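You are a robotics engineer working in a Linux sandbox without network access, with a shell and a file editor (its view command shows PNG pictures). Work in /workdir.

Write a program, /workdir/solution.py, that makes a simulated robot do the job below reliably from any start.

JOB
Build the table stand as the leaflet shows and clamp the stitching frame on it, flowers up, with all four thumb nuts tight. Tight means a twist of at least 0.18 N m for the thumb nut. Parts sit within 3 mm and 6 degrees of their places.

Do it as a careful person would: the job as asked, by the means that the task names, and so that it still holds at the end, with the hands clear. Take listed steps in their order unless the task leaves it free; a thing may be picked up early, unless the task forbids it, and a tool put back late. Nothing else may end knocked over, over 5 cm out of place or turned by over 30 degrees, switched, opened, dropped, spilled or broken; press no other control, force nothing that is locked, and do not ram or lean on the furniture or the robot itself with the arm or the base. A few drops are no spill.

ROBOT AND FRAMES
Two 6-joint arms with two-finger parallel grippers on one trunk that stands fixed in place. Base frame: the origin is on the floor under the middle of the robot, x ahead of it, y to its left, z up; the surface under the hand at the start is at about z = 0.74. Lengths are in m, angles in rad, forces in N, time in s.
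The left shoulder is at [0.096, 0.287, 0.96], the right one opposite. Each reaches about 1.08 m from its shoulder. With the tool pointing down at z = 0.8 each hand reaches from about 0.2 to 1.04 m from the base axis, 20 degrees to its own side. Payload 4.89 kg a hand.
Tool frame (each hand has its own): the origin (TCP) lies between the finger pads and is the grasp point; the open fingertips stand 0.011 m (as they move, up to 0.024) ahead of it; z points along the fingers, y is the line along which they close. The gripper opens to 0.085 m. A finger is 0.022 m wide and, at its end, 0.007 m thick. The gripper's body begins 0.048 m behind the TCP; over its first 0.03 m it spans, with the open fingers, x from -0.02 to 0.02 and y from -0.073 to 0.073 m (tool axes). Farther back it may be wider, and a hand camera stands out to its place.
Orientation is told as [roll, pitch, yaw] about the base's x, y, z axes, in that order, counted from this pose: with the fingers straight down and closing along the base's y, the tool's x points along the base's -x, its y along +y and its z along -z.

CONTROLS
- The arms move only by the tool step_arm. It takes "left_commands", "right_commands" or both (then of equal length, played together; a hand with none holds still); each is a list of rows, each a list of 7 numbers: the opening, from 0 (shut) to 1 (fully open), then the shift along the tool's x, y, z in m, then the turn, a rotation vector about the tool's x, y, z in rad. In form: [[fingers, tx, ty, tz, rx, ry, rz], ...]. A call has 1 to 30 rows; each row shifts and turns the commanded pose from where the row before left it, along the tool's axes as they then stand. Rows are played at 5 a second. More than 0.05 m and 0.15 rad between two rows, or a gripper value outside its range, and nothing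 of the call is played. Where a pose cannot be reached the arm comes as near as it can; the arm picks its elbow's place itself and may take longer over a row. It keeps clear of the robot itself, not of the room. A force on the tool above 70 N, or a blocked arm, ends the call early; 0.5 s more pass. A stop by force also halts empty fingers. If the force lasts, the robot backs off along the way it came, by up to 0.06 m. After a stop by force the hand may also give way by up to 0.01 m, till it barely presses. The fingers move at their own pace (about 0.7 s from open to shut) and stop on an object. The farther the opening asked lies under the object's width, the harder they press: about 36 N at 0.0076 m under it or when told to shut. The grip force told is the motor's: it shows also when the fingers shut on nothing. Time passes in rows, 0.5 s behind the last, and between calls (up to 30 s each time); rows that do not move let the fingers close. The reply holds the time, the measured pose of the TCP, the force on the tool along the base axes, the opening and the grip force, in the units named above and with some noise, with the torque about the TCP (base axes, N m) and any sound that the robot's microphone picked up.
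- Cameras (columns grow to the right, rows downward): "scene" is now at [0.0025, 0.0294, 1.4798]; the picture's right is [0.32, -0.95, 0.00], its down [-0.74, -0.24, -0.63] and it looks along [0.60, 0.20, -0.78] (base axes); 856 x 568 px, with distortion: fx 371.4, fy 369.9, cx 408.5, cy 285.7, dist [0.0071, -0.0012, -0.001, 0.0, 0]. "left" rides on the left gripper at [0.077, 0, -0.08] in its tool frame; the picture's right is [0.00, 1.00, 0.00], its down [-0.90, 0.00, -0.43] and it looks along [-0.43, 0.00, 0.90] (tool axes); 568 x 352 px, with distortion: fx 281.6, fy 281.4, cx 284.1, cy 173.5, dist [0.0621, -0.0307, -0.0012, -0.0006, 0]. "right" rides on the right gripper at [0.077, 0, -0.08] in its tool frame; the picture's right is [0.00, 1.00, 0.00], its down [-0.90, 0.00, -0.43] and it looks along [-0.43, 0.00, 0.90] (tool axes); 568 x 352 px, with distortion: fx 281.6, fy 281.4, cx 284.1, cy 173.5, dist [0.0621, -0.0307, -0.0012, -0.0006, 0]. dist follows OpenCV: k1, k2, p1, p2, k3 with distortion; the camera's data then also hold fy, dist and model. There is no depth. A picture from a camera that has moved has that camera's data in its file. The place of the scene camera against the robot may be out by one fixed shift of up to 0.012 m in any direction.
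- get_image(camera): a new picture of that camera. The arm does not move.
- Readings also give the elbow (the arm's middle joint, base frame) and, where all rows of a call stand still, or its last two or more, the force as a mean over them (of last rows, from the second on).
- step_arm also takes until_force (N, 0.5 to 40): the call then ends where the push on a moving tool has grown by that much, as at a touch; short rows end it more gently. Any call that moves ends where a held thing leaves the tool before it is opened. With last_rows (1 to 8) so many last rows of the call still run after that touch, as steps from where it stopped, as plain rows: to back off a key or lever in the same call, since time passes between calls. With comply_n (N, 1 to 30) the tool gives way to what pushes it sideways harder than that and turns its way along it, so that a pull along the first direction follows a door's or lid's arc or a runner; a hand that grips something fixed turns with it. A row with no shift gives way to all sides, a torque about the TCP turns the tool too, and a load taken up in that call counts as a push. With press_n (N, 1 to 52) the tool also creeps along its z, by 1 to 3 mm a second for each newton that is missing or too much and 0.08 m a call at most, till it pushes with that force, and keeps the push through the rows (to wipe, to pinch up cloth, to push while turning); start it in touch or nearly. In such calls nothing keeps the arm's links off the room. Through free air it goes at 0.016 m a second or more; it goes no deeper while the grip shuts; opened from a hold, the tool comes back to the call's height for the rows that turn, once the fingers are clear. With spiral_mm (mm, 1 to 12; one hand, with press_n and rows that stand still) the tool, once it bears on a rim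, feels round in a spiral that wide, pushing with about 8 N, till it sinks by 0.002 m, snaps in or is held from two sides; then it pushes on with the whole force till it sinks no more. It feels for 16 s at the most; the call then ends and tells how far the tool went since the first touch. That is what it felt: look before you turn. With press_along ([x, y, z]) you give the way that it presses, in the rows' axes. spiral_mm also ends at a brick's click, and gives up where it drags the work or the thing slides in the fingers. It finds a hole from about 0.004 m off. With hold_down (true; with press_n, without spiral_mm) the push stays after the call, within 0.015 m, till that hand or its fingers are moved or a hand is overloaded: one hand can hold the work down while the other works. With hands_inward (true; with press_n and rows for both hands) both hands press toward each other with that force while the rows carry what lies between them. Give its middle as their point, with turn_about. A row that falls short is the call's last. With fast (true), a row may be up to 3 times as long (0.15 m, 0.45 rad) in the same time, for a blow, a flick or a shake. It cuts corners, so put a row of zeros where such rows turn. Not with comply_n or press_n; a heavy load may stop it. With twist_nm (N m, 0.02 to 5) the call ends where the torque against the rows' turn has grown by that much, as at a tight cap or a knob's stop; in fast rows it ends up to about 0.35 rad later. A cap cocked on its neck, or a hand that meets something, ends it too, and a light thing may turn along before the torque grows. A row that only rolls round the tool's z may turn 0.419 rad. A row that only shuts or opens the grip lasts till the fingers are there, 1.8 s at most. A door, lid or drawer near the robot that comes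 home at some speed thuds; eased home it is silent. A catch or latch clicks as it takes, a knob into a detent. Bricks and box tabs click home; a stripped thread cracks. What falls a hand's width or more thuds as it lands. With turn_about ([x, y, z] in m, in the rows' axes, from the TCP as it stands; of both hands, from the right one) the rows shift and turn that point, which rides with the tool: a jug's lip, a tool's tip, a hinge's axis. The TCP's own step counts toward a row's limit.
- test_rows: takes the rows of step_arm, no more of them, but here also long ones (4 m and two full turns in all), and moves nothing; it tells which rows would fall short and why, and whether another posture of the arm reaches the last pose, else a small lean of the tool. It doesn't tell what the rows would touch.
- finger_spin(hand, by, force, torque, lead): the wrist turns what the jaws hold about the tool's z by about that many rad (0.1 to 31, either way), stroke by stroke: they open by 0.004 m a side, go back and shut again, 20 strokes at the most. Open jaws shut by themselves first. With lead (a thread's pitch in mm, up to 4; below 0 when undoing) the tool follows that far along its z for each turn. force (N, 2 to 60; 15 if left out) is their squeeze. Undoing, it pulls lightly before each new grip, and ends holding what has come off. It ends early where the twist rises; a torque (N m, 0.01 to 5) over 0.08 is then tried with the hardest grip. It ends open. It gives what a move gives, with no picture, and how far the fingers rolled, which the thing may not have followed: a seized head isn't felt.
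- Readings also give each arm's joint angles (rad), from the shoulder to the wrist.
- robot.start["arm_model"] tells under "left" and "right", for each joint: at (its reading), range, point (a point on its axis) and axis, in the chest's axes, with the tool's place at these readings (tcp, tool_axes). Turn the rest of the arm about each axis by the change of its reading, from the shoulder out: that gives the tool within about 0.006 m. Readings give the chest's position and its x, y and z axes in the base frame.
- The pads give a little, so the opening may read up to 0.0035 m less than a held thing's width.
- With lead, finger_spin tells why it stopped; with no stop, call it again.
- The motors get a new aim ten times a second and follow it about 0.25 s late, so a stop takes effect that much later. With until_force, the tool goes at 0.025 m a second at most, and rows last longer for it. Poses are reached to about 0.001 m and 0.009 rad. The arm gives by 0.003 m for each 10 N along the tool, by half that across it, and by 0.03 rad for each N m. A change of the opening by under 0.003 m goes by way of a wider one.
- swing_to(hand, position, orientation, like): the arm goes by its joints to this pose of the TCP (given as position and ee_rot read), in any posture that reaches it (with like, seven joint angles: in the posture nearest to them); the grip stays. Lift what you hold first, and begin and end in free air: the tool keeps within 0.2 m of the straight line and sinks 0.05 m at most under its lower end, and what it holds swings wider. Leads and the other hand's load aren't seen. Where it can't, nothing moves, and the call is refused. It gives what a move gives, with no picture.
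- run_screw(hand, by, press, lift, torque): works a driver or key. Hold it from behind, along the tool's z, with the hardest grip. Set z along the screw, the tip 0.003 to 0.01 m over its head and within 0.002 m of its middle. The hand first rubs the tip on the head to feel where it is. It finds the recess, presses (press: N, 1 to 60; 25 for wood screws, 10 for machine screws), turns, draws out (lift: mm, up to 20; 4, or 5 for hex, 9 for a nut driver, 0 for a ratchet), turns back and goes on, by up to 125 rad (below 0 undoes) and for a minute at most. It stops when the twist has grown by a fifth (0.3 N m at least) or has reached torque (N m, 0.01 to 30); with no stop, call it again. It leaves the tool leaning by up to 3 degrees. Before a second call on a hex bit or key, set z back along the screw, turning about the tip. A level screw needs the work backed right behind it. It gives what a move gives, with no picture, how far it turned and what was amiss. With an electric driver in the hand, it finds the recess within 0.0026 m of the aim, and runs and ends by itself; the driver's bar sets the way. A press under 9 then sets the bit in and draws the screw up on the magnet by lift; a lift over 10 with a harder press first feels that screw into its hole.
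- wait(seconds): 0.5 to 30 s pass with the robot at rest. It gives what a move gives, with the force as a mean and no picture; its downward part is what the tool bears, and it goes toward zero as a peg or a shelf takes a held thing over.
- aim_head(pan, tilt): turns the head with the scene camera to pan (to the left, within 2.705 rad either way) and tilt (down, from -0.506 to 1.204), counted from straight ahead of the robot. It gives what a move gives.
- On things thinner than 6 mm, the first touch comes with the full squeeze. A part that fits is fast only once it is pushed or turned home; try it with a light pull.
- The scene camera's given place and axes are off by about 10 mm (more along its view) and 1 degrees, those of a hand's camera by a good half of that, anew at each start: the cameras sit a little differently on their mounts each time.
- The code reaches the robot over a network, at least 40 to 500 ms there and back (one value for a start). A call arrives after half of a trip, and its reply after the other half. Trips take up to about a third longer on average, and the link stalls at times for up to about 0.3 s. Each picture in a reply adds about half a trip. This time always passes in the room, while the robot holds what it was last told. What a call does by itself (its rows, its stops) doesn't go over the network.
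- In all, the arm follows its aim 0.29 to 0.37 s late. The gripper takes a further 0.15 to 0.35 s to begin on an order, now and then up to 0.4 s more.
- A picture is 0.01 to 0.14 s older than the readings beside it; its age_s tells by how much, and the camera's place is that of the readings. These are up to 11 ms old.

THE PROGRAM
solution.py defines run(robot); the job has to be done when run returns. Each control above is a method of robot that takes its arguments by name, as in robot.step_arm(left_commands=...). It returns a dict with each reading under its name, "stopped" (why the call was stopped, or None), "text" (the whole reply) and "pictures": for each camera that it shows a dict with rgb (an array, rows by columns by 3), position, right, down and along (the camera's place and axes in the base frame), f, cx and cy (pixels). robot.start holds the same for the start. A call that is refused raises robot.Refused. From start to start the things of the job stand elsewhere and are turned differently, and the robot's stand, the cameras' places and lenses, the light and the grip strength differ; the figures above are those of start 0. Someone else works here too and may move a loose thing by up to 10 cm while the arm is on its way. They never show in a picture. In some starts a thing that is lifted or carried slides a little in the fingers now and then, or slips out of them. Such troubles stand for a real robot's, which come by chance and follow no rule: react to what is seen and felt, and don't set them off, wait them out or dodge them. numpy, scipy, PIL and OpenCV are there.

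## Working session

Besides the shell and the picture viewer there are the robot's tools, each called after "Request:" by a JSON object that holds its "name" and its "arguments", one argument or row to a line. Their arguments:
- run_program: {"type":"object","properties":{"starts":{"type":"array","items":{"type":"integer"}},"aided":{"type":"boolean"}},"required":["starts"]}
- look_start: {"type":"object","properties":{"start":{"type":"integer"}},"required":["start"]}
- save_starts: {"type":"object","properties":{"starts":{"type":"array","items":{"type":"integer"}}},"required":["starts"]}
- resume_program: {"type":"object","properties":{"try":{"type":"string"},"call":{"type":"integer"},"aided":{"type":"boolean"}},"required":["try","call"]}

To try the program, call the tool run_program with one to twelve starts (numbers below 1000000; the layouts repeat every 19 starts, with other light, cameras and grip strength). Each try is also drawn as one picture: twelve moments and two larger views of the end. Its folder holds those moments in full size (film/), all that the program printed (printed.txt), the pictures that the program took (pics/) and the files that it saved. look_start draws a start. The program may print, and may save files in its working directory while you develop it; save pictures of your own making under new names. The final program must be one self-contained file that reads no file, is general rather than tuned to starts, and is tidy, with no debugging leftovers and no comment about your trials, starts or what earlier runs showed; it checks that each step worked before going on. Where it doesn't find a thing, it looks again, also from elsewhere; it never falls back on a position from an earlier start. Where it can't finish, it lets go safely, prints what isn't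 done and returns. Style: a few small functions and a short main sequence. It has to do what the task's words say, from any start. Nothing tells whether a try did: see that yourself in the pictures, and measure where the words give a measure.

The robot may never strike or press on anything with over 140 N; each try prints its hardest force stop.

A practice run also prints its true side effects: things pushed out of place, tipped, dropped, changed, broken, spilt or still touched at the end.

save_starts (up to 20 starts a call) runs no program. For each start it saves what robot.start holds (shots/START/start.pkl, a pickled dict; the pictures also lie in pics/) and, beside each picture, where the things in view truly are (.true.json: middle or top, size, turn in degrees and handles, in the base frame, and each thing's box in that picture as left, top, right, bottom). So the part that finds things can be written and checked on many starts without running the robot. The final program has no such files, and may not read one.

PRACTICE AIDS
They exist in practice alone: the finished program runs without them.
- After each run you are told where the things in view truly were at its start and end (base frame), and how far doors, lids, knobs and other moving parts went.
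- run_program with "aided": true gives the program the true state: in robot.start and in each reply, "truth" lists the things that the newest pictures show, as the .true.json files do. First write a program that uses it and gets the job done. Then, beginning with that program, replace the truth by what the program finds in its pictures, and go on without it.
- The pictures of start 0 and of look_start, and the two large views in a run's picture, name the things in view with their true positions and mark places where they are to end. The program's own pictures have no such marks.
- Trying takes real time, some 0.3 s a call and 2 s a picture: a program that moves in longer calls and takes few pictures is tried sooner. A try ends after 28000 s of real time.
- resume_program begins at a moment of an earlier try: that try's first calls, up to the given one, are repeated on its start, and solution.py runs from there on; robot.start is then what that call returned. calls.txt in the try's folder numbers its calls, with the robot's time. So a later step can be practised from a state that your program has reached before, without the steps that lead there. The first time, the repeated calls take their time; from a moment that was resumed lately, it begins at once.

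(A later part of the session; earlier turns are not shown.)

```bash
cd /workdir && cat src/b_shapes.py
```

```text
# ---------------------------------------------------------------- shapes

def rect(width, depth):
    return np.array([[-1, -1], [1, -1], [1, 1], [-1, 1]]) * (width / 2, depth / 2)


def disc(diameter, sides=20):
    a = np.arange(sides) * 2 * np.pi / sides
    return np.c_[np.cos(a), np.sin(a)] * diameter / 2


def solid(colour, outline, *rings, at=(0, 0)):
    """A convex outline (mm) drawn through heights, each given as z or as (z, scale)."""
    rings = [ring if isinstance(ring, tuple) else (ring, 1) for ring in rings]
    return colour, np.array([np.c_[outline * s + at, np.full(len(outline), z)] for z, s in rings]) / 1000


def mark(outline, z, at=(0, 0)):
    """The rim of a hole in a top face."""
    return solid(None, outline, z, at=at)[1][0]


class Shape:
    """Convex solids and marks, with points along their edges and inside them."""

    def __init__(self, solids, marks=(), step=0.002):
        self.solids, self.marks = solids, marks
        self.colours = np.array([colour for colour, _ in solids])
        planes, edges, inner = [], [], []
        for k, (colour, V) in enumerate(solids):
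            W = np.roll(V, -1, 1)
            side = unit(np.cross((W - V)[:-1], V[1:] - V[:-1]))
            cap = np.tile(unit(np.cross(V[0, 1] - V[0, 0], V[0, 2] - V[0, 1])), (1, V.shape[1], 1))
            faces = np.concatenate([-cap, side, cap])
            flat = np.concatenate([faces, -(faces * np.concatenate([V[:1], V])).sum(2, keepdims=True)], 2)
            planes.append(np.r_[flat[0, :1], flat[1:-1].reshape(-1, 4), flat[-1, :1]])
            for edge in ((V, W, faces[:-1], faces[1:]), (V[:-1], V[1:], np.roll(side, 1, 1), side)):
                edge = np.concatenate(edge, 2).reshape(-1, 12)
                edges += [np.c_[edge, np.full(len(edge), k)]] * (colour not in ('flower', 'hole', 'table'))
            ring = V[len(V) // 2:][0, ::max(1, V.shape[1] // 4)]
            inner.append(np.concatenate([ring + (V.mean((0, 1)) - ring) * s for s in (0.3, 0.7)]))
        edges += [np.c_[V, np.roll(V, -1, 0), np.tile([*UP, *UP, -1], (len(V), 1))] for V in marks]
        self.planes, self.first = np.concatenate(planes), np.cumsum([0] + [len(p) for p in planes[:-1]])
        self.inner = np.concatenate(inner)
        self.corners = np.concatenate([V.reshape(-1, 3) for _, V in solids])
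        self.middle = (self.corners.min(0) + self.corners.max(0)) / 2
        self.radius = norm(self.corners - self.middle, axis=1).max()
        self.sample(np.concatenate(edges), step)

    def sample(self, edges, step):
        lengths = norm(edges[:, 3:6] - edges[:, :3], axis=1)
        counts = np.maximum(1, np.round(lengths / np.where(edges[:, 12] < 0, min(step, 0.003), step))).astype(int)
        share = np.concatenate([(np.arange(n) + 0.5) / n for n in counts])[:, None]
        edges = np.repeat(edges, counts, 0)
        points = edges[:, :3] * (1 - share) + edges[:, 3:6] * share
        own = edges[:, 12:] == np.arange(len(self.solids))
        bare = (np.where(own, 1, self.gaps(points)).min(1) > 3e-4) | (edges[:, 12] < 0)
        self.points, edges = points[bare], edges[bare]
        self.tangents, self.faces = unit(edges[:, 3:6] - edges[:, :3]), edges[:, 6:12].reshape(-1, 2, 3)
        self.sharp = (self.faces.prod(1).sum(1) < 0.6) | (edges[:, 12] < 0)
        self.skin = np.r_[self.corners, self.points[::max(1, round(0.006 / step))]]

    def gaps(self, points):
        """How far each point lies outside each solid, at least."""
        return np.maximum.reduceat(points @ self.planes[:, :3].T + self.planes[:, 3], self.first, 1)

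    def entries(self, eye, points):
        """The share of the way from the eye to each point at which each solid is met, else inf."""
        slope = (points - eye) @ self.planes[:, :3].T
        share = -(self.planes[:, :3] @ eye + self.planes[:, 3] + 1e-4) / np.where(slope == 0, 1e-12, slope)
        enter = np.maximum.reduceat(np.where(slope < 0, share, 0), self.first, 1)
        leave = np.minimum.reduceat(np.where(slope < 0, 1, np.minimum(share, 1)), self.first, 1)
        return np.where(enter < leave, enter, np.inf)

    def edges_from(self, eye):
        """Indices of the edge points that show as lines from there."""
        facing = np.einsum('nk,nfk->nf', eye - self.points, self.faces) > 0
        i = np.flatnonzero(np.where(self.sharp, facing.any(1), facing.sum(1) == 1))
        return i[self.entries(eye, self.points[i]).min(1) > 1]

    def colours_from(self, eye):
        """The colour that covers each inner point from there."""
        return self.colours[self.entries(eye, self.inner).argmin(1)]


def joined(members, step=0.006):
    """One shape from (shape, pose) pairs."""
    return Shape([(colour, carry(T, V)) for shape, T in members for colour, V in shape.solids],
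                 [carry(T, V) for shape, T in members for V in shape.marks], step)


BOTH = (-1, 1)
POSTS = [(115 * x, 97 * y) for y in BOTH for x in BOTH]
ROUND = ('pincushion', 'thumb nut')
LEAFLET_STEP = solid('table', rect(419, 12), 0, 0.3, at=(0, -141))
SHAPES = {
    'board': Shape([solid('wood', rect(290, 290), 0, 22)],
                   [mark(rect(16.5, 16.5), 22, at) for at in POSTS] +
                   [mark(rect(10.4, 10.4), 22, (0, 122)), mark(rect(82, 44), 22, (-40, -112)),
                    mark(disc(10.8, 12), 22, (55, -112))], 0.008),
    'dish': Shape([solid('teal', rect(79.6, 41.6), (0, 0.965), 24)], [mark(rect(74, 36), 24)], 0.003),
    'pincushion': Shape([solid('wood', disc(9.6, 10), 0, 15.4), solid('wood', disc(40), 15.4, 28),
                         solid('red', disc(39), (28, 1), (32, 0.99), (36.5, 0.9), (40.5, 0.7), (43, 0.45), (44.3, 0.15))],
                        (), 0.003),
    'leg': Shape([solid('wood', rect(16, 16), 0, 15), solid('wood', rect(23.8, 23.8), 15, 105),
                  solid('any', disc(6, 12), 105, 148)], (), 0.003),
    'side bar': Shape([solid('wood', rect(38.8, 38), 0, 16, at=(0, 95 * y)) for y in BOTH] +
                      [solid('wood', rect(31, 152), 0, 12, at=(-3.9, 0)), solid('wood', rect(7.8, 151.6), 0, 19.8, at=(15.5, 0))],
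                      [mark(disc(7.5, 12), 16, (-4.5, 97 * y)) for y in BOTH], 0.004),
    'frame': Shape([solid('wood', rect(260, 16), 0, 14, at=(0, 67 * y)) for y in BOTH] +
                   [solid('wood', rect(16, 118), 0, 14, at=(122 * x, 0)) for x in BOTH] +
                   [solid('white', rect(228, 118), 0, 3), solid('flower', rect(28, 28), 3, 3.3, at=(-76, -18))], (), 0.006),
    'toe clamp': Shape([solid('wood', rect(23.8, 32), 0, 20, at=(0, 7)), solid('wood', rect(23.8, 14), 10.5, 20, at=(0, -16)),
                        solid('hole', rect(4, 4), 20, 20.3, at=(0, 11))],
                       [mark(disc(7.6, 12), 20, (0, 11))]),
    'thumb nut': Shape([solid('brass', disc(14, 12), 0, 6.3), solid('brass', disc(25.7), 6.3, 15.8), solid('hole', rect(3, 3), 15.8, 16.1)],
                       [mark(disc(6.4, 12), 15.8)]),
    'chart post': Shape([solid('wood', rect(10, 10), 0, 15), solid('wood', rect(15.6, 15.6), 15, 141),
                         solid('wood', rect(101.6, 14), 141, 157)], [mark(rect(92, 2.8), 157)], 0.004),
    'card': Shape([solid('white', rect(90, 1.6), 0, 65), solid('flower', rect(16, 0.4), 26, 38, at=(0, -1))], (), 0.003),
    'leg rack': Shape([solid('wood', rect(256, 55), 0, 20)], (), 0.006),
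    'post rack': Shape([solid('wood', rect(250, 52), 0, 20)], (), 0.006),
    'holder': Shape([solid('wood', rect(56, 44), 0, 20)], [mark(disc(11.7, 12), 20)], 0.003),
    'leaflet': Shape([solid('white', rect(419, 186) - (0, 40), 0, (266, (1, 0.01))), LEAFLET_STEP], (), 0.008),
}
LEAFLET_FOOT = Shape([solid('white', rect(419, 24), 0, 1, at=(0, -121)), LEAFLET_STEP], (), 0.008)
RACKS = [[('leg rack', mm())] + [('leg', mm(x, 0, 5)) for x in (-99.75, -33.25, 33.25, 99.75)],
         [('post rack', mm()), ('chart post', mm(-67.5, 0, 5)), ('card', mm(67.5, 0, 8))]]


def fingertip(width):
    """How far the fingertips stand ahead of the TCP, in metres."""
    return np.sqrt(0.0575 ** 2 - (width / 2 - 0.0055) ** 2) - 0.033


@functools.lru_cache(None)
def gripper(width_mm):
    """The fingers, the body and the camera, in the tool frame."""
    tip, half = 1000 * fingertip(width_mm / 1000), width_mm / 2
    slices = [(-160, 76, 30, 38), (-92, 76, 0, 42), (-88, 40, 0, 72), (-68, 40, 0, 72),
              (tip - 51, 30, half, half + 32), (tip - 38, 24, half, half + 18), (tip - 20, 22, half, half + 12),
              (tip, 22, half, half + 8)]
    solids = [solid('any', disc(80, 10), -160, -85), solid('any', rect(40, 70), -88, -48),
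              solid('any', rect(36, 32), -108, -78, at=(84, 0)), solid('any', rect(40, 14), -130, -98, at=(55, 0))]
    for y in BOTH:
        rings = [np.c_[rect(wide, outer - inner) + (0, y * (outer + inner) / 2), np.full(4, z)] / 1000
                 for z, wide, inner, outer in slices[1:]]
        solids += [('any', np.array(pair)) for pair in zip(rings, rings[1:])]
    return Shape(solids, (), 0.012)


class Thing:
    """Something in the room and where it is believed to be."""

    def __init__(self, kind, T, shape=None):
        self.kind, self.T, self.shape = kind, T, shape or SHAPES[kind]

    @property
    def middle(self):
        return self.T[:3, :3] @ self.shape.middle + self.T[:3, 3]

    def own(self, points):
        """Points in the thing's own frame."""
        return (points - self.T[:3, 3]) @ self.T[:3, :3]

    def gaps(self, points):
        return self.shape.gaps(self.own(points)).min(1)

    def hides(self, eye, points):
        rays = unit(points - eye)
        near = norm(np.cross(rays, self.middle - eye), axis=1) < self.shape.radius
        if near.any():
            near[near] = self.shape.entries(self.own(eye), self.own(points[near] - 0.002 * rays[near])).min(1) <= 1
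        return near

    def overlaps(self, other):
        near = norm(self.middle - other.middle) < self.shape.radius + other.shape.radius
        return near and (other.gaps(carry(self.T, self.shape.inner)) < 0).mean() > 0.15

    def gap_to(self, other, enough=0.03):
        """About how far the two lie apart, up to `enough`; below zero where they overlap."""
        gap = enough
        if norm(self.middle - other.middle) < self.shape.radius + other.shape.radius + enough:
            for a, b in ((self, other), (other, self)):
                points = carry(a.T, a.shape.skin)
                points = points[norm(points - b.middle, axis=1) < b.shape.radius + enough]
                gap = b.gaps(points).min(initial=gap)
        return gap
```

```bash
cd /workdir && cat src/c_vision.py
```

```text
# ---------------------------------------------------------------- seeing

COLOURS = ['clear', 'wood', 'brass', 'white', 'teal', 'red', 'table']
BIT = {colour: 1 << k for k, colour in enumerate(COLOURS)} | {'any': 1, 'hole': 1, 'flower': 32}


def tint_of(rgb):
    return np.log((rgb[..., ::2] + 4) / (rgb[..., 1:2] + 4))


def camera_pose(picture):
    axes = np.array([picture['right'], picture['down'], picture['along']]).T
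    return pose(picture['position'], Rotation.from_matrix(axes).as_rotvec())


class Camera:
    """A hand camera: its lens, its mount as told, the correction found for it, and the table's tint in it."""

    def __init__(self, picture, tool):
        self.mount, self.fix, self.tints = inv(tool) @ camera_pose(picture), np.eye(4), []
        self.K = np.array([[picture['f'], 0, picture['cx']], [0, picture['fy'], picture['cy']], [0, 0, 1]])
        self.size = picture['rgb'].shape[1::-1]
        self.unbend = cv2.initUndistortRectifyMap(self.K, np.array(picture['dist'], float), None, self.K, self.size, cv2.CV_32FC2)[0]
        self.inside = ((self.unbend > 3) & (self.unbend < np.subtract(self.size, 4))).all(2)

    def clear_of_fingers(self, width):
        pixels = np.stack(np.meshgrid(*(np.arange(1.5, n, 4) for n in self.size), 1), -1)
        mount = self.mount @ self.fix
        rays = carry(mount, pixels.reshape(-1, 3) @ inv(self.K).T)
        hidden = gripper(round(width * 1000)).entries(mount[:3, 3], rays)[:, 4:].min(1) < 1
        hidden = cv2.dilate(hidden.reshape(pixels.shape[:2]).astype(np.uint8), np.ones((3, 3)))
        return self.inside & (cv2.resize(hidden, self.size, interpolation=cv2.INTER_NEAREST) == 0)

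    def learn_tint(self, view):
        """The table is the greenest of the large surfaces."""
        pixels = view.image[::4, ::4].reshape(-1, 3)
        tint = tint_of(pixels[pixels[:, 1] > 60])
        self.tints.append(np.median(tint[tint[:, 0] <= np.percentile(tint[:, 0], 15)], 0))


class View:
    """One picture of a hand camera."""

    def __init__(self, picture, camera, width):
        self.camera, self.width, self.told = camera, width, camera_pose(picture)
        self.tool = self.told @ inv(camera.mount)
        image = cv2.remap(picture['rgb'].astype(np.float32), camera.unbend, None, cv2.INTER_CUBIC, borderMode=cv2.BORDER_REPLICATE)
        self.image = np.maximum(cv2.GaussianBlur(image, (0, 0), 0.6), 0)

    @property
    def T(self):
        return self.told @ self.camera.fix

    def labels(self):
        """One bit a pixel for each of COLOURS."""
        red, blue = np.moveaxis(tint_of(self.image) - np.median(self.camera.tints, 0).astype(np.float32), -1, 0)
        glare = self.image[..., :2].max(2) > 240
        kinds = [True, (red > 0.13) & (red < 0.85) & (blue < 0.1) | glare, (blue < -0.3) & (red < 0.6) & (red > -0.05) | glare,
                 (red > -0.03) & (red < 0.3) & (blue > 0.02) | glare, red < -0.15, red > 0.65, (abs(red) < 0.1) & (abs(blue) < 0.16)]
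        return sum(np.uint8(1 << k) * kind for k, kind in enumerate(kinds)) * self.camera.clear_of_fingers(self.width)

    def project(self, points):
        T = self.T
        local = (points - T[:3, 3]) @ (T[:3, :3] @ self.camera.K.T)
        return (local[:, :2] / np.maximum(local[:, 2:], 1e-3)).astype(np.float32)

    def labels_at(self, points, others=()):
        """The labels where these points show; 0 where they are hidden or outside the picture."""
        if not len(points):
            return np.zeros(0, np.uint8)
        labels = cv2.remap(self.labels, self.project(points)[None], None, cv2.INTER_NEAREST)[0]
        eye = self.T[:3, 3]
        for other in others:
            labels[other.hides(eye, points)] = 0
        return labels

    def in_the_way(self, thing, others):
        """Those of the other things that may hide some of this one."""
        others = [other for other in others if other is not thing]
        rays = np.array([t.middle - self.T[:3, 3] for t in [thing, *others]])
        size = np.arcsin(np.minimum(np.array([t.shape.radius for t in [thing, *others]]) / norm(rays, axis=1), 1))
        apart = np.arccos(np.clip(unit(rays) @ unit(rays[0]), -1, 1))
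        return list(itertools.compress(others, (apart < size + size[0])[1:]))

    def shown(self, thing, others):
        """Indices of the thing's edge points that should show in this picture."""
        i = thing.shape.edges_from(thing.own(self.T[:3, 3]))
        return i[self.labels_at(carry(thing.T, thing.shape.points[i]), self.in_the_way(thing, others)) > 0]

    def match(self, thing, i, reach):
        """For these edge points: place, pixels per metre across the edge, offset and strength of the nearest edge."""
        points, along = carry(thing.T, thing.shape.points[i]), thing.shape.tangents[i] @ thing.T[:3, :3].T
        across = unit(np.cross(points - self.T[:3, 3], along))
        pixels = self.project(points)
        step, run = self.project(points + across * 1e-3) - pixels, unit(self.project(points + along * 1e-3) - pixels)
        normal = run[:, ::-1] * np.float32([1, -1])
        offsets = np.arange(-reach - 1, reach + 1.1, 0.5, dtype=np.float32)
        line = pixels[:, None] + offsets[:, None] * normal[:, None]
        a, b, c = (cv2.remap(self.image, line + k * run[:, None], None, cv2.INTER_LINEAR, borderMode=cv2.BORDER_REPLICATE)
                   for k in (-1, 0, 1))
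        profile = (a + b + c) / 3
        slope = norm(profile[:, 2:] - profile[:, :-2], axis=2)
        before, here, after, offsets = slope[:, :-2], slope[:, 1:-1], slope[:, 2:], offsets[2:-2]
        peak = (here >= after) & (here > before) & (here > norm(a - c, axis=2)[:, 2:-2])
        k = np.arange(len(i)), np.argmax(peak * np.sqrt(here) * np.exp(-(offsets / reach) ** 2), 1)
        offset = offsets[k[1]] + 0.25 * (before[k] - after[k]) / np.minimum(before[k] - 2 * here[k] + after[k], -1e-6)
        scale = 1e3 * (step * normal).sum(1, keepdims=True)
        return points, across * scale, np.where(peak[k], offset, 0), peak[k] * np.clip((here[k] - 2) / 10, 0, 1)

    def colours_agree(self, thing, others):
        """For each inner point of the thing that shows, whether it has its colour; holes have to be dark."""
        points, wanted = carry(thing.T, thing.shape.inner), thing.shape.colours_from(thing.own(self.T[:3, 3]))
        labels = self.labels_at(points, [o for o in self.in_the_way(thing, others) if o.gaps(points).min() > 0])
        agree, holes = labels & [BIT[colour] for colour in wanted] > 0, wanted == 'hole'
        if holes.any() and not holes.all():
            light = cv2.remap(self.image, self.project(points)[None], None, cv2.INTER_LINEAR)[0].sum(1)
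            agree[holes] = light[holes] < 0.85 * np.median(light[~holes])
        return agree[labels > 0]


FLAT = (0.02, 0.02, 0, 0, 0, 0.3)
FREE = (0.02, 0.02, 0.004, 0.1, 0.1, 0.3)


def fit(thing, views, spread=FLAT, others=(), reaches=(6, 4, 3, 2, 2), frame=None, camera=None):
    """Move the thing till its edges lie on those in the pictures; `spread` says how freely along and about
    the axes of `frame`. With a camera, its correction is found too."""
    frame = pose(thing.middle) if frame is None else frame
    spread = np.r_[spread, np.repeat([0.01, 0.02], 3) * (camera is not None)]
    start, fix, x = inv(frame) @ thing.T, camera and camera.fix, np.zeros(12)
    for n, reach in enumerate(reaches):
        if n % 3 == 0:
            shown = [(view, i) for view in views if len(i := view.shown(thing, others))]
        if not shown:
            break
        rows = []
        for view, i in shown:
            points, across, offset, strength = view.match(thing, i, reach)
            levers = [np.c_[across @ T[:3, :3], np.cross(points - T[:3, 3], across) @ T[:3, :3]] for T in (frame, view.T)]
            rows.append(np.c_[levers[0], -levers[1], offset, strength])
        rows = np.concatenate(rows)
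        J, offset, step = rows[:, :12] * spread, rows[:, 12], np.zeros(12)
        for width in (1.0, 0.6, 0.4, 0.3, 0.25):
            weight = rows[:, 13] / (1 + ((offset - J @ step) / (reach * width)) ** 2)
            step = np.linalg.solve(J.T @ (weight[:, None] * J) + np.eye(12), J.T @ (weight * offset) - x)
        x += step
        thing.T = frame @ pose(*np.split((x * spread)[:6], 2)) @ start
        if camera:
            camera.fix = fix @ pose(*np.split((x * spread)[6:], 2))
    return thing


def likeness(thing, views, others=()):
    """From 0 to 1, how well the pictures show the thing there: its edges, weighed by its colours."""
    edges, colours = [], []
    for view in views:
        i = view.shown(thing, others)
        if len(i):
            _, _, offset, strength = view.match(thing, i, 2)
            edges += list(np.minimum(2 * strength, 1) * np.exp(-(offset / 1.5) ** 2))
            colours += list(view.colours_agree(thing, others))
    return float(sum(edges) / (len(edges) + 6) * (0.2 + 0.8 * (sum(colours) + 0.5) / (len(colours) + 1)))


def best_views(thing, views, others, count=5):
    """The nearest of the pictures that show much of the thing."""
    points = carry(thing.T, thing.shape.skin[::max(1, len(thing.shape.skin) // 30)]) + 0.002 * UP
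    worth = [(view.labels_at(points, view.in_the_way(thing, others)) > 0).mean() / norm(view.T[:3, 3] - thing.middle)
             for view in views]
    return [views[k] for k in np.argsort(worth)[::-1][:count] if worth[k] > 0.25 * max(worth)]


class Mosaic:
    """Pictures laid over each other on level planes, to look for a shape at every place and turn."""
    CELL, WAYS = 0.002, 8

    def __init__(self, views, low, high):
        self.views, self.low, self.planes = views, np.array(low), {}
        self.size = np.ceil((high - self.low) / self.CELL).astype(int)

    def flatten(self, view, z):
        """The window of cells that a picture shows on a plane, and there its edge directions and labels."""
        T, K = view.T, view.camera.K
        rays = np.c_[rect(*view.camera.size) + K[:2, 2], np.ones(4)] @ (T[:3, :3] @ inv(K)).T
        ends = np.clip(rays[:, :2] / np.maximum(-rays[:, 2:], 1e-3), -1.1, 1.1) * (T[2, 3] - z) + T[:2, 3]
        low, high = np.clip((np.array([ends.min(0), ends.max(0)]) - self.low) / self.CELL, 0, self.size).astype(int)
        if (high - low).min() < 3:
            return np.s_[:0, :0], 0, 0
        cells = np.c_[[0, self.CELL, 0], [self.CELL, 0, 0], [*self.low + low * self.CELL, z] - T[:3, 3]]
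        rgb, labels = (cv2.warpPerspective(image, K @ T[:3, :3].T @ cells, (high - low)[::-1], flags=how | cv2.WARP_INVERSE_MAP)
                       for image, how in ((view.image, cv2.INTER_LINEAR), (view.labels, cv2.INTER_NEAREST)))
        gx, gy = (cv2.Sobel(rgb, -1, *d, scale=1 / 8) for d in ((0, 1), (1, 0)))
        xx, yy, xy = (product @ np.ones(3, np.float32) for product in (gx * gx, gy * gy, gx * gy))
        return np.s_[low[0]:high[0], low[1]:high[1]], np.array([xx - yy, 2 * xy]) / (xx + yy + 60) * (labels > 0), labels

    def plane(self, z):
        """Maps (0 to 255) of edges in each direction and of each colour at this height."""
        if z not in self.planes:
            turns, votes = np.zeros((2, *self.size), np.float32), np.zeros((len(COLOURS), *self.size), np.uint8)
            for view in self.views:
                window, edges, labels = self.flatten(view, z)
                turns[:, *window] += edges
                for k in range(len(COLOURS)):
                    votes[k][window] += (labels >> k) & 1
            share = 255 / (votes[0] + np.float32(0.3))
            ways, blunt = np.arange(self.WAYS, dtype=np.float32) * 2 * np.pi / self.WAYS, 0.3 * np.hypot(*turns)
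            edges = [np.maximum(0, turns[0] * np.cos(a) + turns[1] * np.sin(a) - blunt) / 0.7 for a in ways]
            self.planes[z] = {name: (share * m).astype(np.uint8) for name, m in [*enumerate(edges), *zip(COLOURS, votes)]}
        return self.planes[z]

    def guesses(self, shape, rest, count, others=(), turns=2 * np.pi, slack=0):
        """The likeliest poses of the shape, resting as given, clear of the other things."""
        above = Thing('', rest, shape).own(rest[:3, 3] + (1e-4, 2e-4, 50))
        i = shape.edges_from(above)
        i, colours = i[np.unique(np.linspace(0, len(i) - 1, 90).astype(int))], shape.colours_from(above)
        inner = np.isin(colours, COLOURS)
        points, along = carry(rest, np.r_[shape.points[i], shape.inner[inner]]), shape.tangents[i] @ rest[:3, :3].T
        heights, reach = np.round(points[:, 2] / 0.006) * 0.006, norm(points[:, :2], axis=1).max()
        stride = 1 + (reach > 0.06)
        cell, best = stride * self.CELL, np.zeros(self.size // stride, np.float32)
        pad, turn = int(reach / cell) + 2, np.zeros_like(best)

        @functools.lru_cache(None)
        def layer(z, name):
            grown = cv2.dilate(self.plane(z)[name], np.ones((2 * (stride + slack) - 1,) * 2))
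            return np.pad(grown[::stride, ::stride], pad).astype(np.uint16)

        def mean(cells, heights, names):
            total = np.zeros(best.shape, np.uint16)
            for (x, y), z, name in zip(cells, heights, names):
                total += layer(z, name)[x:x + best.shape[0], y:y + best.shape[1]]
            return total * np.float32(1 / 255 / max(len(names), 1))

        for yaw in np.arange(0, turns, 1.5 * cell / reach):
            cells = np.round(carry(pose(turn=UP * yaw), points)[:, :2] / cell).astype(int) + pad
            ways = np.round((np.arctan2(along[:, 1], along[:, 0]) + yaw + np.pi / 2) * self.WAYS / np.pi).astype(int) % self.WAYS
            score = mean(cells, heights, ways)
            for colour in set(colours[inner]):
                k = len(i) + np.flatnonzero(colours[inner] == colour)
                score *= 0.1 + mean(cells[k], heights[k], [colour] * len(k))
            turn[score > best] = yaw
            best = np.maximum(best, score)
        peaks = np.argwhere((best == cv2.dilate(best, np.ones((7, 7)))) & (best > 0.03))
        peaks = peaks[np.argsort(-best[*peaks.T])[:300]]
        poses = (pose((*self.low + peak * cell, 0), UP * turn[*peak]) @ rest for peak in peaks)
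        free = (T for T in poses if not any(Thing('', T, shape).overlaps(other) for other in others))
        return list(itertools.islice(free, count))

    def search(self, kind, rests, others, count=1, shape=None, outline=None, least=0.45):
        """Up to `count` things of this kind that the pictures show, the likeliest first."""
        shape, found = shape or SHAPES[kind], []
        for rest in rests:
            spins = kind in ROUND and abs(rest[2, 2]) > 0.99
            for T in self.guesses(outline or shape, rest, count + 3, others, 1e-3 if spins else 2 * np.pi):
                middle = pose(Thing(kind, T, outline or shape).middle)
                views = best_views(Thing(kind, T, shape), self.views, others)
                for half_turn in (0, np.pi)[:1 if spins else 2]:
                    thing = Thing(kind, middle @ pose(turn=UP * half_turn) @ inv(middle) @ T, shape)
                    fit(thing, views, FLAT, others, (12, 8, 6, 4, 3, 2) if outline else (4, 3, 2))
                    found.append((likeness(thing, views, others), thing))
        kept = []
        for score, thing in sorted(found, key=lambda pair: -pair[0]):
            thing.score = score  # dev
            if score > least and not any(thing.overlaps(other) for other in kept):
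                kept.append(thing)
        if EXTRA: return kept[:count + EXTRA]  # dev
        return kept[:count]
EXTRA = 0  # dev
```

```bash
cd /workdir && cat src/d_arm.py src/e_plan.py
```

```text
# ---------------------------------------------------------------- arms

class Setback(Exception):
    """A step did not work."""


class Arm:
    """One arm: its readings, the pose last asked of it, and what it holds."""

    def __init__(self, robot, side):
        self.robot, self.side, self.sign = robot, side, 1 if side == 'left' else -1
        self.foot = np.add(robot.start['chest position'], robot.start['arm_model'][side]['point'][0])
        self.note(robot.start)
        self.aim, self.opening, self.load = self.tool, 0.085, None
        self.camera = Camera(robot.start['pictures'][side], self.tool)
        self.park = pose((0.36, self.sign * 0.66, 1.08)) @ DOWN

    def note(self, reply):
        place, turn, self.force, self.torque, self.width = (
            np.array(reply[f'{self.side}_{key}']) for key in ('position', 'ee_rot', 'force', 'ft_torque', 'gripper_width'))
        self.tool, self.stopped = pose(place, Rotation.from_euler('xyz', turn).as_rotvec()) @ DOWN, reply['stopped']
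        self.time = reply['time_s']  # dev
        return reply

    def posture(self, T):
        """For a tool pose: the reach to spare, the wrist's roll, the arm's heading and points along its links."""
        z = T[:3, 2]
        wrist = T[:3, 3] - 0.242 * z - self.foot
        heading = np.arctan2(wrist[1], wrist[0]) + self.sign * np.arcsin(0.134 / max(norm(wrist[:2]), 0.14))
        left = level(heading + np.pi / 2)
        out = unit(np.cross(z, left))
        knee = wrist - 0.1 * out
        end = knee + self.sign * 0.134 * left
        far = norm(end)
        bend = np.arccos(np.clip((0.425 ** 2 + far ** 2 - 0.392 ** 2) / (2 * 0.425 * far), -1, 1))
        elbow = 0.425 * (np.cos(bend) * unit(end) + np.sin(bend) * np.cross(unit(end), left))
        links = np.concatenate([np.linspace(wrist + 0.07 * z, wrist - 0.02 * z, 3), np.linspace(wrist, knee - 0.02 * out, 4),
                                np.linspace(knee, end + 0.1 * (end - knee), 5), np.linspace(end, elbow, 10)])
        spare = min(0.817 - far, far - 0.2, abs(z @ left) * -0.3 + 0.3)
        return spare, np.arctan2(-T[:3, 0] @ np.cross(out, z), -T[:3, 0] @ out), heading, links + self.foot

    def spare(self, T):
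        spare, roll = self.posture(T)[:2]
        return min(spare, 0.5 * (3.0 - abs(roll)))

    def between(self, start, end, step=0.048, turn=0.13):
        """Poses from start to end on a straight line, with the wrist never rolling through its limit."""
        ends = []
        for T in (start, end):
            axis = np.cross(-UP, T[:3, 2])
            lean = unit(axis) * np.arctan2(norm(axis), -T[2, 2])
            about = sum(self.posture(T)[1:3])
            ends.append(np.r_[T[:3, 3], lean[:2], about + wrap(turn_of(pose(turn=-lean) @ T @ DOWN)[2] - about)])
        way = ends[1] - ends[0]
        count = int(max(norm(way[:3]) / step, (norm(way[3:5]) + abs(way[5])) / turn)) + 1
        return [pose(c[:3], (*c[3:5], 0)) @ pose(turn=UP * c[5]) @ DOWN for c in np.linspace(*ends, count + 1)[1:]]

    def play(self, poses, **options):
        """Send the tool through these poses; False if the move was stopped."""
        for k in range(0, len(poses), 30):
            rows = []
            for T in poses[k:k + 30]:
                step, self.aim = inv(self.aim) @ T, T
                rows.append(np.round([self.opening / 0.085, *step[:3, 3], *turn_of(step)], 7).tolist())
            self.note(self.robot.step_arm(**{f'{self.side}_commands': rows}, **options))
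            if self.stopped:
                log('   stopped', self.stopped, self.force, pp(self.tool))
                self.take_up()
                return False
        return True

    def take_up(self):
        """After a stop or a move that the robot steered, the aim is where the tool is, less what the arm gives."""
        self.aim = shifted(self.tool, -0.00015 * (self.force + self.tool[:3, 2] * (self.tool[:3, 2] @ self.force)))

    def move(self, *targets, step=0.048, **options):
        """Move through free air and come to rest."""
        poses = [self.aim]
        for target in targets:
            poses += self.between(poses[-1], target, step)
        if not self.play(poses[1:] + poses[-1:] * 2, **options):
            raise Setback(f'the {self.side} arm was stopped: {self.stopped}')
        miss = inv(self.aim) @ self.tool
        share = 1 if norm(miss[:3, 3]) > 0.0025 or norm(turn_of(miss)) > 0.02 else 0.2
        log('      miss', (self.tool - self.aim)[:3, 3] * 1000, np.degrees(turn_of(miss)), level=2)
        self.aim = self.aim @ pose(miss[:3, 3] * share, turn_of(miss) * share)

    def grip(self, opening):
        self.opening = opening
        self.play([self.aim])

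    def look(self):
        view = View(self.robot.get_image(camera=self.side)['pictures'][self.side], self.camera, float(self.width))
        log('      mount', pp(inv(self.tool) @ view.tool, 2), level=2)
        return view

    def looking(self, eye, target, heading=0.0):
        """The tool pose from which the camera looks at the target."""
        along = unit(np.subtract(target, eye))
        right = unit(np.cross(level(heading), along))
        T = pose(eye)
        T[:3, :3] = np.c_[right, np.cross(along, right), along]
        return T @ inv(self.camera.mount)

    def room(self, T, opening, things, enough=0.02):
        """How far hand and arm keep from the table and the things at this tool pose."""
        hand, links = Thing('hand', T, gripper(round(opening * 1000))), self.posture(T)[3]
        gap = min(enough, carry(T, hand.shape.corners)[:, 2].min() - TABLE + 0.001, links[:, 2].min() - TABLE - 0.055)
        for thing in things:
            gap = min(gap, hand.gap_to(thing, gap))
            if norm(links - thing.middle, axis=1).min() < thing.shape.radius + 0.05 + gap:
                gap = min(gap, thing.gaps(links).min() - 0.05)
        return gap

    def carried(self, T):
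        """What the hand holds, as it would stand at this tool pose."""
        return Thing(self.load.kind, T @ self.load.T)

    def is_free(self, T, things):
        """Whether arm, hand and load pass here well above the table and clear of the things."""
        bodies = [Thing('hand', T, gripper(round(self.width * 1000)))] + ([self.carried(T)] if self.load else [])
        return (min(carry(body.T, body.shape.corners)[:, 2].min() for body in bodies) > TABLE + 0.055
                and self.room(T, self.width, things) > 0.012
                and all(body.gap_to(thing) > 0.012 for body in bodies[1:] for thing in things))

    def travel(self, target, things):
        """Go up, across and down to the target, no higher than the things on the way ask for."""
        lowest = min(self.aim[2, 3], target[2, 3])
        for height in np.arange(lowest, 1.2, 0.02):
            up, over = (shifted(T, UP * max(0, height - T[2, 3])) for T in (self.aim, target))
            way = [up] + self.between(up, over, 0.02, 0.15)
            if all(self.is_free(T, things) for T in way):
                short = max(0, 0.003 - min(map(self.spare_reach, way)))
                log('   travel', self.side, round(height, 3), 'short', round(short, 3), level=2)
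                return self.move(*[T for T in (up, over) if height > lowest], target)
        raise Setback(f'no free way for the {self.side} arm')

    def spare_reach(self, T):
        return self.posture(T)[0]


# ---------------------------------------------------------------- choosing grips

# A grip: its point (mm), the axis it closes along, the width there, how far the fingertips reach past the point,
# and how far the hand is set towards the camera's side so that the part's end shows.
Grip = collections.namedtuple('Grip', 'point axis width bite offset', defaults=[0])
# A part: how deep it goes in (mm), how many turns of it are alike, what it goes on, its grips,
# and the ways it can lie (roll and pitch in degrees), upright first.
Part = collections.namedtuple('Part', 'depth turns base grips rests')
PARTS = {
    'dish': Part(6, 2, 'board', [Grip((0, 0, 18), 1, 41.9, 7)], [(0, 0), (90, 0), (180, 0)]),
    'pincushion': Part(15, 24, 'board', [Grip((0, 0, 24), 0, 40, 5.5)], [(0, 0), (90, 0), (180, 0)]),
    'leg': Part(15, 4, 'board', [Grip((0, 0, 93), k, 24, 10) for k in (0, 1)], [(0, 0), (90, 0)]),
    'side bar': Part(43, 1, 'leg', [Grip((0, 0, 8), 0, 39, 5, 15)], [(0, 0), (180, 0)]),
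    'frame': Part(8, 1, 'side bar', [Grip((0, 67 * y, 9), 1, 16, 4, 40) for y in BOTH], [(0, 0)]),
    'toe clamp': Part(27, 1, 'leg', [Grip((0, 9, 11), 0, 24, 6)], [(0, 0), (0, 90), (0, -90), (180, 0)]),
    'thumb nut': Part(7, 24, 'leg', [Grip((0, 0, 11), 0, 25.5, 6)], [(0, 0), (90, 0), (180, 0)]),
    'chart post': Part(15, 2, 'board', [Grip((0, 0, 149), 1, 14, 7)], [(0, 0), (90, 0)]),
    'card': Part(12, 1, 'chart post', [Grip((0, 0, 54), 1, 1.5, 10)], [(0, 0), (90, 0), (-90, 0)]),
}
TILTS = np.radians([0, 12, -12, 25, -25, 35, -35, 45, -45, 55, -55, 64, -64])
Move = collections.namedtuple('Move', 'cost arm hold width opening goal')


def resting(kind, rest, z):
    """The pose of a part that lies so on a surface at this height, its middle over the origin."""
    T = pose(turn=Rotation.from_euler('xy', rest, degrees=True).as_rotvec())
    corners = carry(T, SHAPES[kind].corners)
    return shifted(T, (*-(T[:3, :3] @ SHAPES[kind].middle)[:2], z - corners[:, 2].min()))


def holds(part, tilt):
    """Tool poses, in the part's frame, that grip it with the fingers closing level; each with the width gripped."""
    down = -part.T[2, :3]
    for grip in PARTS[part.kind].grips:
        axes = [np.eye(3)[grip.axis]]
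        if part.kind in ROUND:
            first = np.arctan2(down[0], -down[1])
            axes = [level(first + a) for a in np.arange(12 if abs(down[2]) > 0.95 else 1) * np.pi / 12]
        for y in (sign * axis for axis in axes for sign in BOTH if abs(axis @ down) < 0.2):
            z = unit(down - y * (down @ y))
            nearest = np.eye(3)[np.argmax(abs(z))] * np.sign(z[np.argmax(abs(z))])
            z = nearest if nearest @ z > 0.97 else z
            T = pose((grip.point + np.cross(y, z) * grip.offset) / 1000)
            T[:3, :3] = np.c_[np.cross(y, z), y, z]
            for bite in {grip.bite, grip.bite - 7 * abs(np.sin(tilt))}:
                yield T @ pose(turn=(0, tilt, 0)) @ pose(UP * (bite / 1000 - fingertip(grip.width / 1000))), grip.width / 1000


def backed(T, by):
    return T @ pose(-UP * by)


def strain(arm, T, part, width, opening, things):
    """What speaks against gripping or letting go of the part with the tool here; inf if it can't be done."""
    hang = T[2, 3] - carry(part.T, part.shape.corners)[:, 2].min()
    spare = min(arm.spare(T), arm.spare(backed(T, 0.1)), arm.spare(shifted(T, UP * (0.925 + hang - T[2, 3]))))
    if spare < 0.012 or Thing('hand', T, gripper(round(opening * 1000))).gap_to(part) < 0.0005:
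        return np.inf
    gap = 0.01
    sweep = [(T, width), (T, opening)] + [(backed(T, by), opening) for by in (0.03, 0.06, 0.1)]
    for T, opening in sweep + [(shifted(T, UP * by), width) for by in (0.03, 0.06, 0.1, 0.14)]:
        gap = arm.room(T, opening, things, gap)
        if gap < 0.0015:
            return np.inf
    return 0.6 * (1 - gap / 0.01) ** 2 + 10 * max(0, 0.05 - spare) + 0.8 * np.arccos(min(-T[2, 2], 1))


def plan_move(arms, part, goals, things, steepest=1.15):
    """The easiest way to take the part from where it is to one of these poses, or None."""
    things, best, known = [thing for thing in things if thing is not part], None, {}
    for tilt, arm in itertools.product(TILTS, arms):
        base = 0.1 * (arm.sign < 0)
        if best and best.cost <= base + 0.8 * abs(tilt):
            continue
        for hold, width in sorted(holds(part, tilt), key=lambda h: abs(arm.posture(part.T @ h[0])[1])):
            near = [goal for goal in goals if -(goal @ hold)[2, 2] > np.cos(steepest) and arm.spare(goal @ hold) > 0.012]
            if not near:
                continue
            cost, opening = min((strain(arm, part.T @ hold, part, width, width + slack, things) + extra, width + slack)
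                                for slack, extra in ((0.018, base), (0.009, base + 0.15)))
            for goal in sorted(near, key=lambda goal: abs(arm.posture(goal @ hold)[1])):
                if cost + 0.8 * np.arccos(min(-(goal @ hold)[2, 2], 1)) >= (best.cost - 0.02 if best else np.inf):
                    break
                key = arm.side, *np.round(goal @ hold, 3).ravel()
                if key not in known:
                    known[key] = strain(arm, goal @ hold, Thing(part.kind, goal), width, width + 0.008, things)
                if cost + known[key] < (best.cost - 0.02 if best else np.inf):
                    best = Move(cost + known[key], arm, hold, width, opening, goal)
    return best


def alike(kind, goal):
    """The poses in which the part looks the same as at the goal."""
    return [goal @ mm(yaw=360 * k / PARTS[kind].turns) for k in range(PARTS[kind].turns)]


# Where the parts go, in the leaflet's order, from the middle of the board's underside; y points away from the dish.
STEPS = [
    ('dish', [mm(-40, -112, 16)]),
    ('pincushion', [mm(55, -112, 7)]),
    ('leg', [mm(x, y, 7) for x, y in POSTS]),
    ('side bar', [mm(119.5 * x, 0, 112, 90 - 90 * x) for x in BOTH]),
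    ('frame', [mm(0, 0, 124)]),
    ('toe clamp', [mm(x, np.sign(y) * 86, 128, 90 - 90 * np.sign(y)) for x, y in POSTS]),
    ('thumb nut', [mm(x, y, 148) for x, y in POSTS]),
    ('chart post', [mm(0, 122, 7)]),
    ('card', [mm(0, 122, 152)]),
]
```

```bash
cd /workdir && cat dev.py && echo ------- && cat t1.py && echo ------- && cat t2.py && echo ------- && cat t3.py && echo ------- && cat t5.py && echo ------- && cat exp2.py
```

```text
import glob,pickle,json,time,sys,os
for f in sorted(glob.glob('/workdir/src/[a-%s]_*.py'%os.environ.get('UPTO','z'))): exec(compile(open(f).read(),f,'exec'))
from u import mont
np.set_printoptions(precision=2,suppress=True,linewidth=200)
def load(i): return pickle.load(open(glob.glob('/workdir/runs/00[89]_start%d/survey.pkl'%i)[0],'rb'))
def truth(i):
    out={}
    for f in glob.glob('/workdir/shots/%d/pics/*.true.json'%i):
        for t in json.load(open(f))['things']: out[t['name'],tuple(t['centre'])]=t
    return list(out.values())
def draw(v,things,others=()):
    im=cv2.resize(np.clip(v.image,0,255).astype('uint8'),None,fx=2,fy=2,interpolation=cv2.INTER_CUBIC)
    for t in things:
        X=carry(t.T,t.shape.points[v.shown(t,[o for o in others if o is not t])])
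        for p in v.project(X)*2+.5: cv2.circle(im,(int(round(p[0])),int(round(p[1]))),1,(255,0,255),-1)
    return im
def crop(v,t,others=(),size=280,pad=12):
    im=draw(v,[t],others); uv=v.project(carry(t.T,t.shape.corners))*2; c=(uv.min(0)+uv.max(0))/2; r=min(np.ptp(uv,axis=0).max()/2+pad*2,600)
    return cv2.warpAffine(im,np.array([[size/2/r,0,size/2-c[0]*size/2/r],[0,size/2/r,size/2-c[1]*size/2/r]]),(size,size),flags=cv2.INTER_LINEAR)
-------
from dev import *
def setup(i):
    o,s=load(i); cams={}; V={'left':[],'right':[]}
    for side in V:
        T=pose(s[side+'_position'],Rotation.from_euler('xyz',s[side+'_ee_rot']).as_rotvec())@DOWN
        cams[side]=Camera(s['pictures'][side],T)
    for tag,side,p,_ in o:
        v=View(p,cams[side],0.085); V[side].append(v)
        if tag=='survey': cams[side].learn_tint(v)
    return cams,V
if __name__=='__main__':
  out={}
  for i in map(int,sys.argv[1:]):
    t0=time.time(); cams,V=setup(i); tb=[t for t in truth(i) if t['name']=='stand board'][0]
    t1=time.time(); g=Mosaic(V['left'][:4],(.25,-.5),(1.05,.85)).guesses(SHAPES['board'],pose(UP*TABLE),3,turns=np.pi/2,slack=3)
    B=[];sc=[]
    for T in g:
        B.append(fit(Thing('board',T),V['left'][:4],reaches=(12,8,6,4,3),camera=cams['left'])); sc.append(likeness(B[-1],V['left'][:4])); cams['left'].fix=np.eye(4)
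    t2=time.time(); b=B[int(np.argmax(sc))]; print(i,'coarse',np.round(sc,2),pp(b.T),'truth',tb['centre'],tb['yaw'])
    for side in V:
        c=cams[side]; vs=V[side][4:]
        fit(b,vs,(.02,.02,.003,0,0,.1),reaches=(16,12,8,6,4),camera=c)
        for v in V[side]: v.__dict__.pop('labels',0)
        q=[Thing('board',b.T@mm(yaw=90*k)) for k in range(4)]; sc=[likeness(t,vs) for t in q]; b=q[int(np.argmax(sc))]
        fit(b,V[side],(.02,.02,.003,0,0,.1),reaches=(4,3,2,2,2),camera=c)
        for v in V[side]: v.__dict__.pop('labels',0)
        print('  ',side,np.round(sc,2),round(likeness(b,vs),2),'err',(b.middle-tb['centre']).round(4)*1000,pp(b.T)[5],'fix',pp(c.fix))
        out[i,side]=c.fix,b.T
    print('   t',round(t1-t0,1),round(t2-t1,1),round(time.time()-t2,1))
  old=pickle.load(open('cal.pkl','rb')) if os.path.exists('cal.pkl') else {}
  pickle.dump({**old,**out},open('cal.pkl','wb'))
-------
from t1 import *
def calibrated(i):
    cams,V=setup(i); cal=pickle.load(open('/workdir/cal.pkl','rb'))
    for side in V:
        cams[side].fix=cal[i,side][0]
        for v in V[side]: v.__dict__.pop('labels',0)
    return cams,V['left']+V['right'],Thing('board',cal[i,'left'][1])
def ortho(v,T,w,h,res=.0005):
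    X=np.stack(np.meshgrid(np.arange(-w/2,w/2,res),np.arange(h/2,-h/2,-res),[0]),-1)[:,:,0]
    return cv2.remap(v.rgb,v.project(carry(T,X)),None,cv2.INTER_CUBIC)
-------
import dev
from t2 import *
dev.EXTRA=2
def rest(kind,roll=0,z=TABLE):
    T=pose(turn=(roll,0,0)); return shifted(T,UP*(z-carry(T,SHAPES[kind].corners)[:,2].min()))
NAME={'frame':'stitching frame','dish':'needle dish','leg':'stand leg','card':'stitch chart card'}
for i in map(int,sys.argv[1:]):
    cams,V,b=calibrated(i); things=[b]; tr=truth(i); z=b.T[2,3]; t0=time.time()
    plan=Mosaic(V,(.25,-.5),(1.1,.85)); line=[]
    def note(name,f,n):
        errs=[]
        for t in f[:n]:
            c=[q for q in tr if q['name']==NAME.get(t.kind,t.kind)]
            if c:
                q=min(c,key=lambda q:norm(t.middle-q['centre'])); e=norm((t.middle-q['centre'])[:2])*1e3; a=abs(np.degrees(wrap(np.radians(pp(t.T)[5]-q['yaw']))))
                if e>2 or (a>2 and t.kind not in('dish','pincushion','thumb nut')): errs.append((round(e),round(a)))
        line.append('%s %s%s%s'%(name,' '.join('%d'%(100*t.score) for t in f[:n]),'|'+' '.join('%d'%(100*t.score) for t in f[n:n+1]),errs or ''))
        return f[:n]
    things+=note('lf',plan.search('leaflet',[pose(UP*z)],things,outline=LEAFLET_FOOT,least=0),1)
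    for m in RACKS:
        f=note(m[0][0][:3],plan.search(m[0][0],[pose(UP*z)],things,shape=joined([(SHAPES[k],T) for k,T in m]),outline=SHAPES[m[0][0]],least=0),1)
        things+=[Thing(k,f[0].T@T) for k,T in m]
    for k,n in(('frame',1),('side bar',2),('dish',1),('pincushion',1),('holder',1),('toe clamp',4),('thumb nut',4)):
        rests=[rest(k,0,z)]+([rest(k,np.pi,z),rest(k,np.pi/2,z),rest(k,0,z+.007)] if k=='pincushion' else [])
        things+=note(k.split()[-1][:4],plan.search(k,rests,things,n,least=0),n)
    print(i,' ; '.join(line),'t',round(time.time()-t0),flush=True)
    pickle.dump([(t.kind,t.T) for t in things],open('v/things%d.pkl'%i,'wb'))
mont([draw(V[k],things,things) for k in (2,3,10,11)],2,'v/s.png',.7)
-------
from dev import *
class R: pass
for i in map(int,sys.argv[1:]):
    o,s=load(i); r=R(); r.start=s; arms=[Arm(r,'left'),Arm(r,'right')]
    th=[Thing(k,T) for k,T in pickle.load(open('v/things%d.pkl'%i,'rb'))]; b=th[0]; t0=time.time(); line=[]
    for kind,gs in STEPS:
        far=lambda p:-norm(p[:2]-arms[0].foot[:2])
        parts=sorted([t for t in th if t.kind==kind],key=lambda t:far(t.middle)); gs=sorted([b.T@g for g in gs],key=lambda g:far(g[:3,3]))
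        for p,g in zip(parts,gs):
            m=plan_move(arms,p,alike(kind,g),th,0.02 if kind=='thumb nut' else 1.15)
            line.append(kind.split()[-1][:3]+(' NONE' if not m else '%s%.1f%s'%(m.arm.side[0].upper(),m.cost,'' if (p.T@m.hold)[2,2]<-.99 else '/%d'%np.degrees(np.arccos(-(p.T@m.hold)[2,2])))))
            p.T=g
    print(i,' '.join(line),'t',round(time.time()-t0),flush=True)
-------
import pickle
def frame_of(pic):
    T=np.eye(4); T[:3,:3]=Rotation.from_matrix(np.array([pic['right'],pic['down'],pic['along']]).T).as_matrix(); T[:3,3]=pic['position']; return T
class Arm:
    def __init__(s,robot,side):
        s.robot,s.side,s.sign=robot,side,1 if side=='left' else -1
        s.foot=np.add(robot.start['chest position'],robot.start['arm_model'][side]['point'][0])
        s.note(robot.start); s.aim=s.tool; s.opening=0.085
        s.mount=inv(s.tool)@frame_of(robot.start['pictures'][side])
    def note(s,r):
        s.tool=pose(r[s.side+'_position'],Rotation.from_euler('xyz',r[s.side+'_ee_rot']).as_rotvec())@DOWN
    def wrist(s,T):
        z=T[:3,2]; w=T[:3,3]-0.242*z-s.foot
        az=np.arctan2(w[1],w[0])+s.sign*np.arcsin(0.134/max(norm(w[:2]),0.14))
        n=level(az+np.pi/2); out=unit(np.cross(z,n))
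        return 0.817-norm(w-0.1*out+s.sign*0.134*n), np.arctan2(-T[:3,0]@np.cross(out,z),-T[:3,0]@out), az
    def coords(s,T):
        axis=np.cross(-UP,T[:3,2]); lean=unit(axis)*np.arctan2(norm(axis),-T[2,2])
        yaw=turn_of(pose(turn=-lean)@T@DOWN)[2]; _,roll,az=s.wrist(T)
        return np.r_[T[:3,3],lean[:2],az+roll+wrap(yaw-az-roll)]
    def go(s,T):
        a,b=s.coords(s.aim),s.coords(T)
        n=int(max(norm((b-a)[:3])/0.048,(norm((b-a)[3:5])**2+(b-a)[5]**2)**.5/0.13))+1
        rows=[]
        for c in np.linspace(a,b,n+1)[1:]:
            N=pose(c[:3],(*c[3:5],0))@pose(turn=UP*c[5])@DOWN; d=inv(s.aim)@N; s.aim=N
            rows.append([s.opening/0.085,*d[:3,3].tolist(),*turn_of(d).tolist()])
        rows.append([s.opening/0.085]+[0]*6)
        for k in range(0,len(rows),30):
            r=s.robot.step_arm(**{s.side+'_commands':rows[k:k+30]}); s.note(r)
        e=norm(s.tool[:3,3]-T[:3,3])
        if e>0.004 or r['stopped']: print(s.side,'miss',e,s.wrist(T),r['stopped'])
    def eye(s,eye,target,heading):
        along=unit(np.subtract(target,eye)); right=unit(np.cross(level(heading),along))
        T=np.eye(4); T[:3,:3]=np.array([right,np.cross(along,right),along]).T; T[:3,3]=eye
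        return T@inv(s.mount)
def run(robot):
    L,R=Arm(robot,'left'),Arm(robot,'right'); out=[]
    def snap(A,tag):
        r=robot.get_image(camera=A.side); out.append((tag,A.side,r['pictures'][A.side],r.get('truth')))
    park=lambda A: A.go(pose((0.36,A.sign*0.66,1.08))@DOWN)
    B=np.array([t for t in robot.start['truth'] if t['name']=='stand board'][0]['centre'])
    for A,O,spots in ((L,R,[(0.52,0.58,.05),(0.68,0.58,.15),(0.68,0.28,.15),(0.52,0.28,.05)]),(R,L,[(0.52,-0.28,.05),(0.68,-0.28,.15),(0.68,-0.02,.15),(0.52,-0.02,.05)])):
        park(O)
        for x,y,d in spots:
            A.go(A.eye((x,y,1.15),(x+d,y,TABLE),0)); snap(A,'survey')
        toward=unit((A.foot-B)*[1,1,0]); az=np.arctan2(-toward[1],-toward[0])
        for h,back in ((-1.9,0.12),(-0.6,0.2),(0.6,0.06),(1.9,0.12)):
            for k in np.arange(0,0.4,0.02):
                T=A.eye(B+toward*k-back*level(az+h)+UP*0.31,B+toward*k*0.3-0.02*level(az+h),az+h)
                if A.wrist(T)[0]>0.02: break
            A.go(T); snap(A,'calib')
    pickle.dump((out,robot.start),open('survey.pkl','wb'))
```

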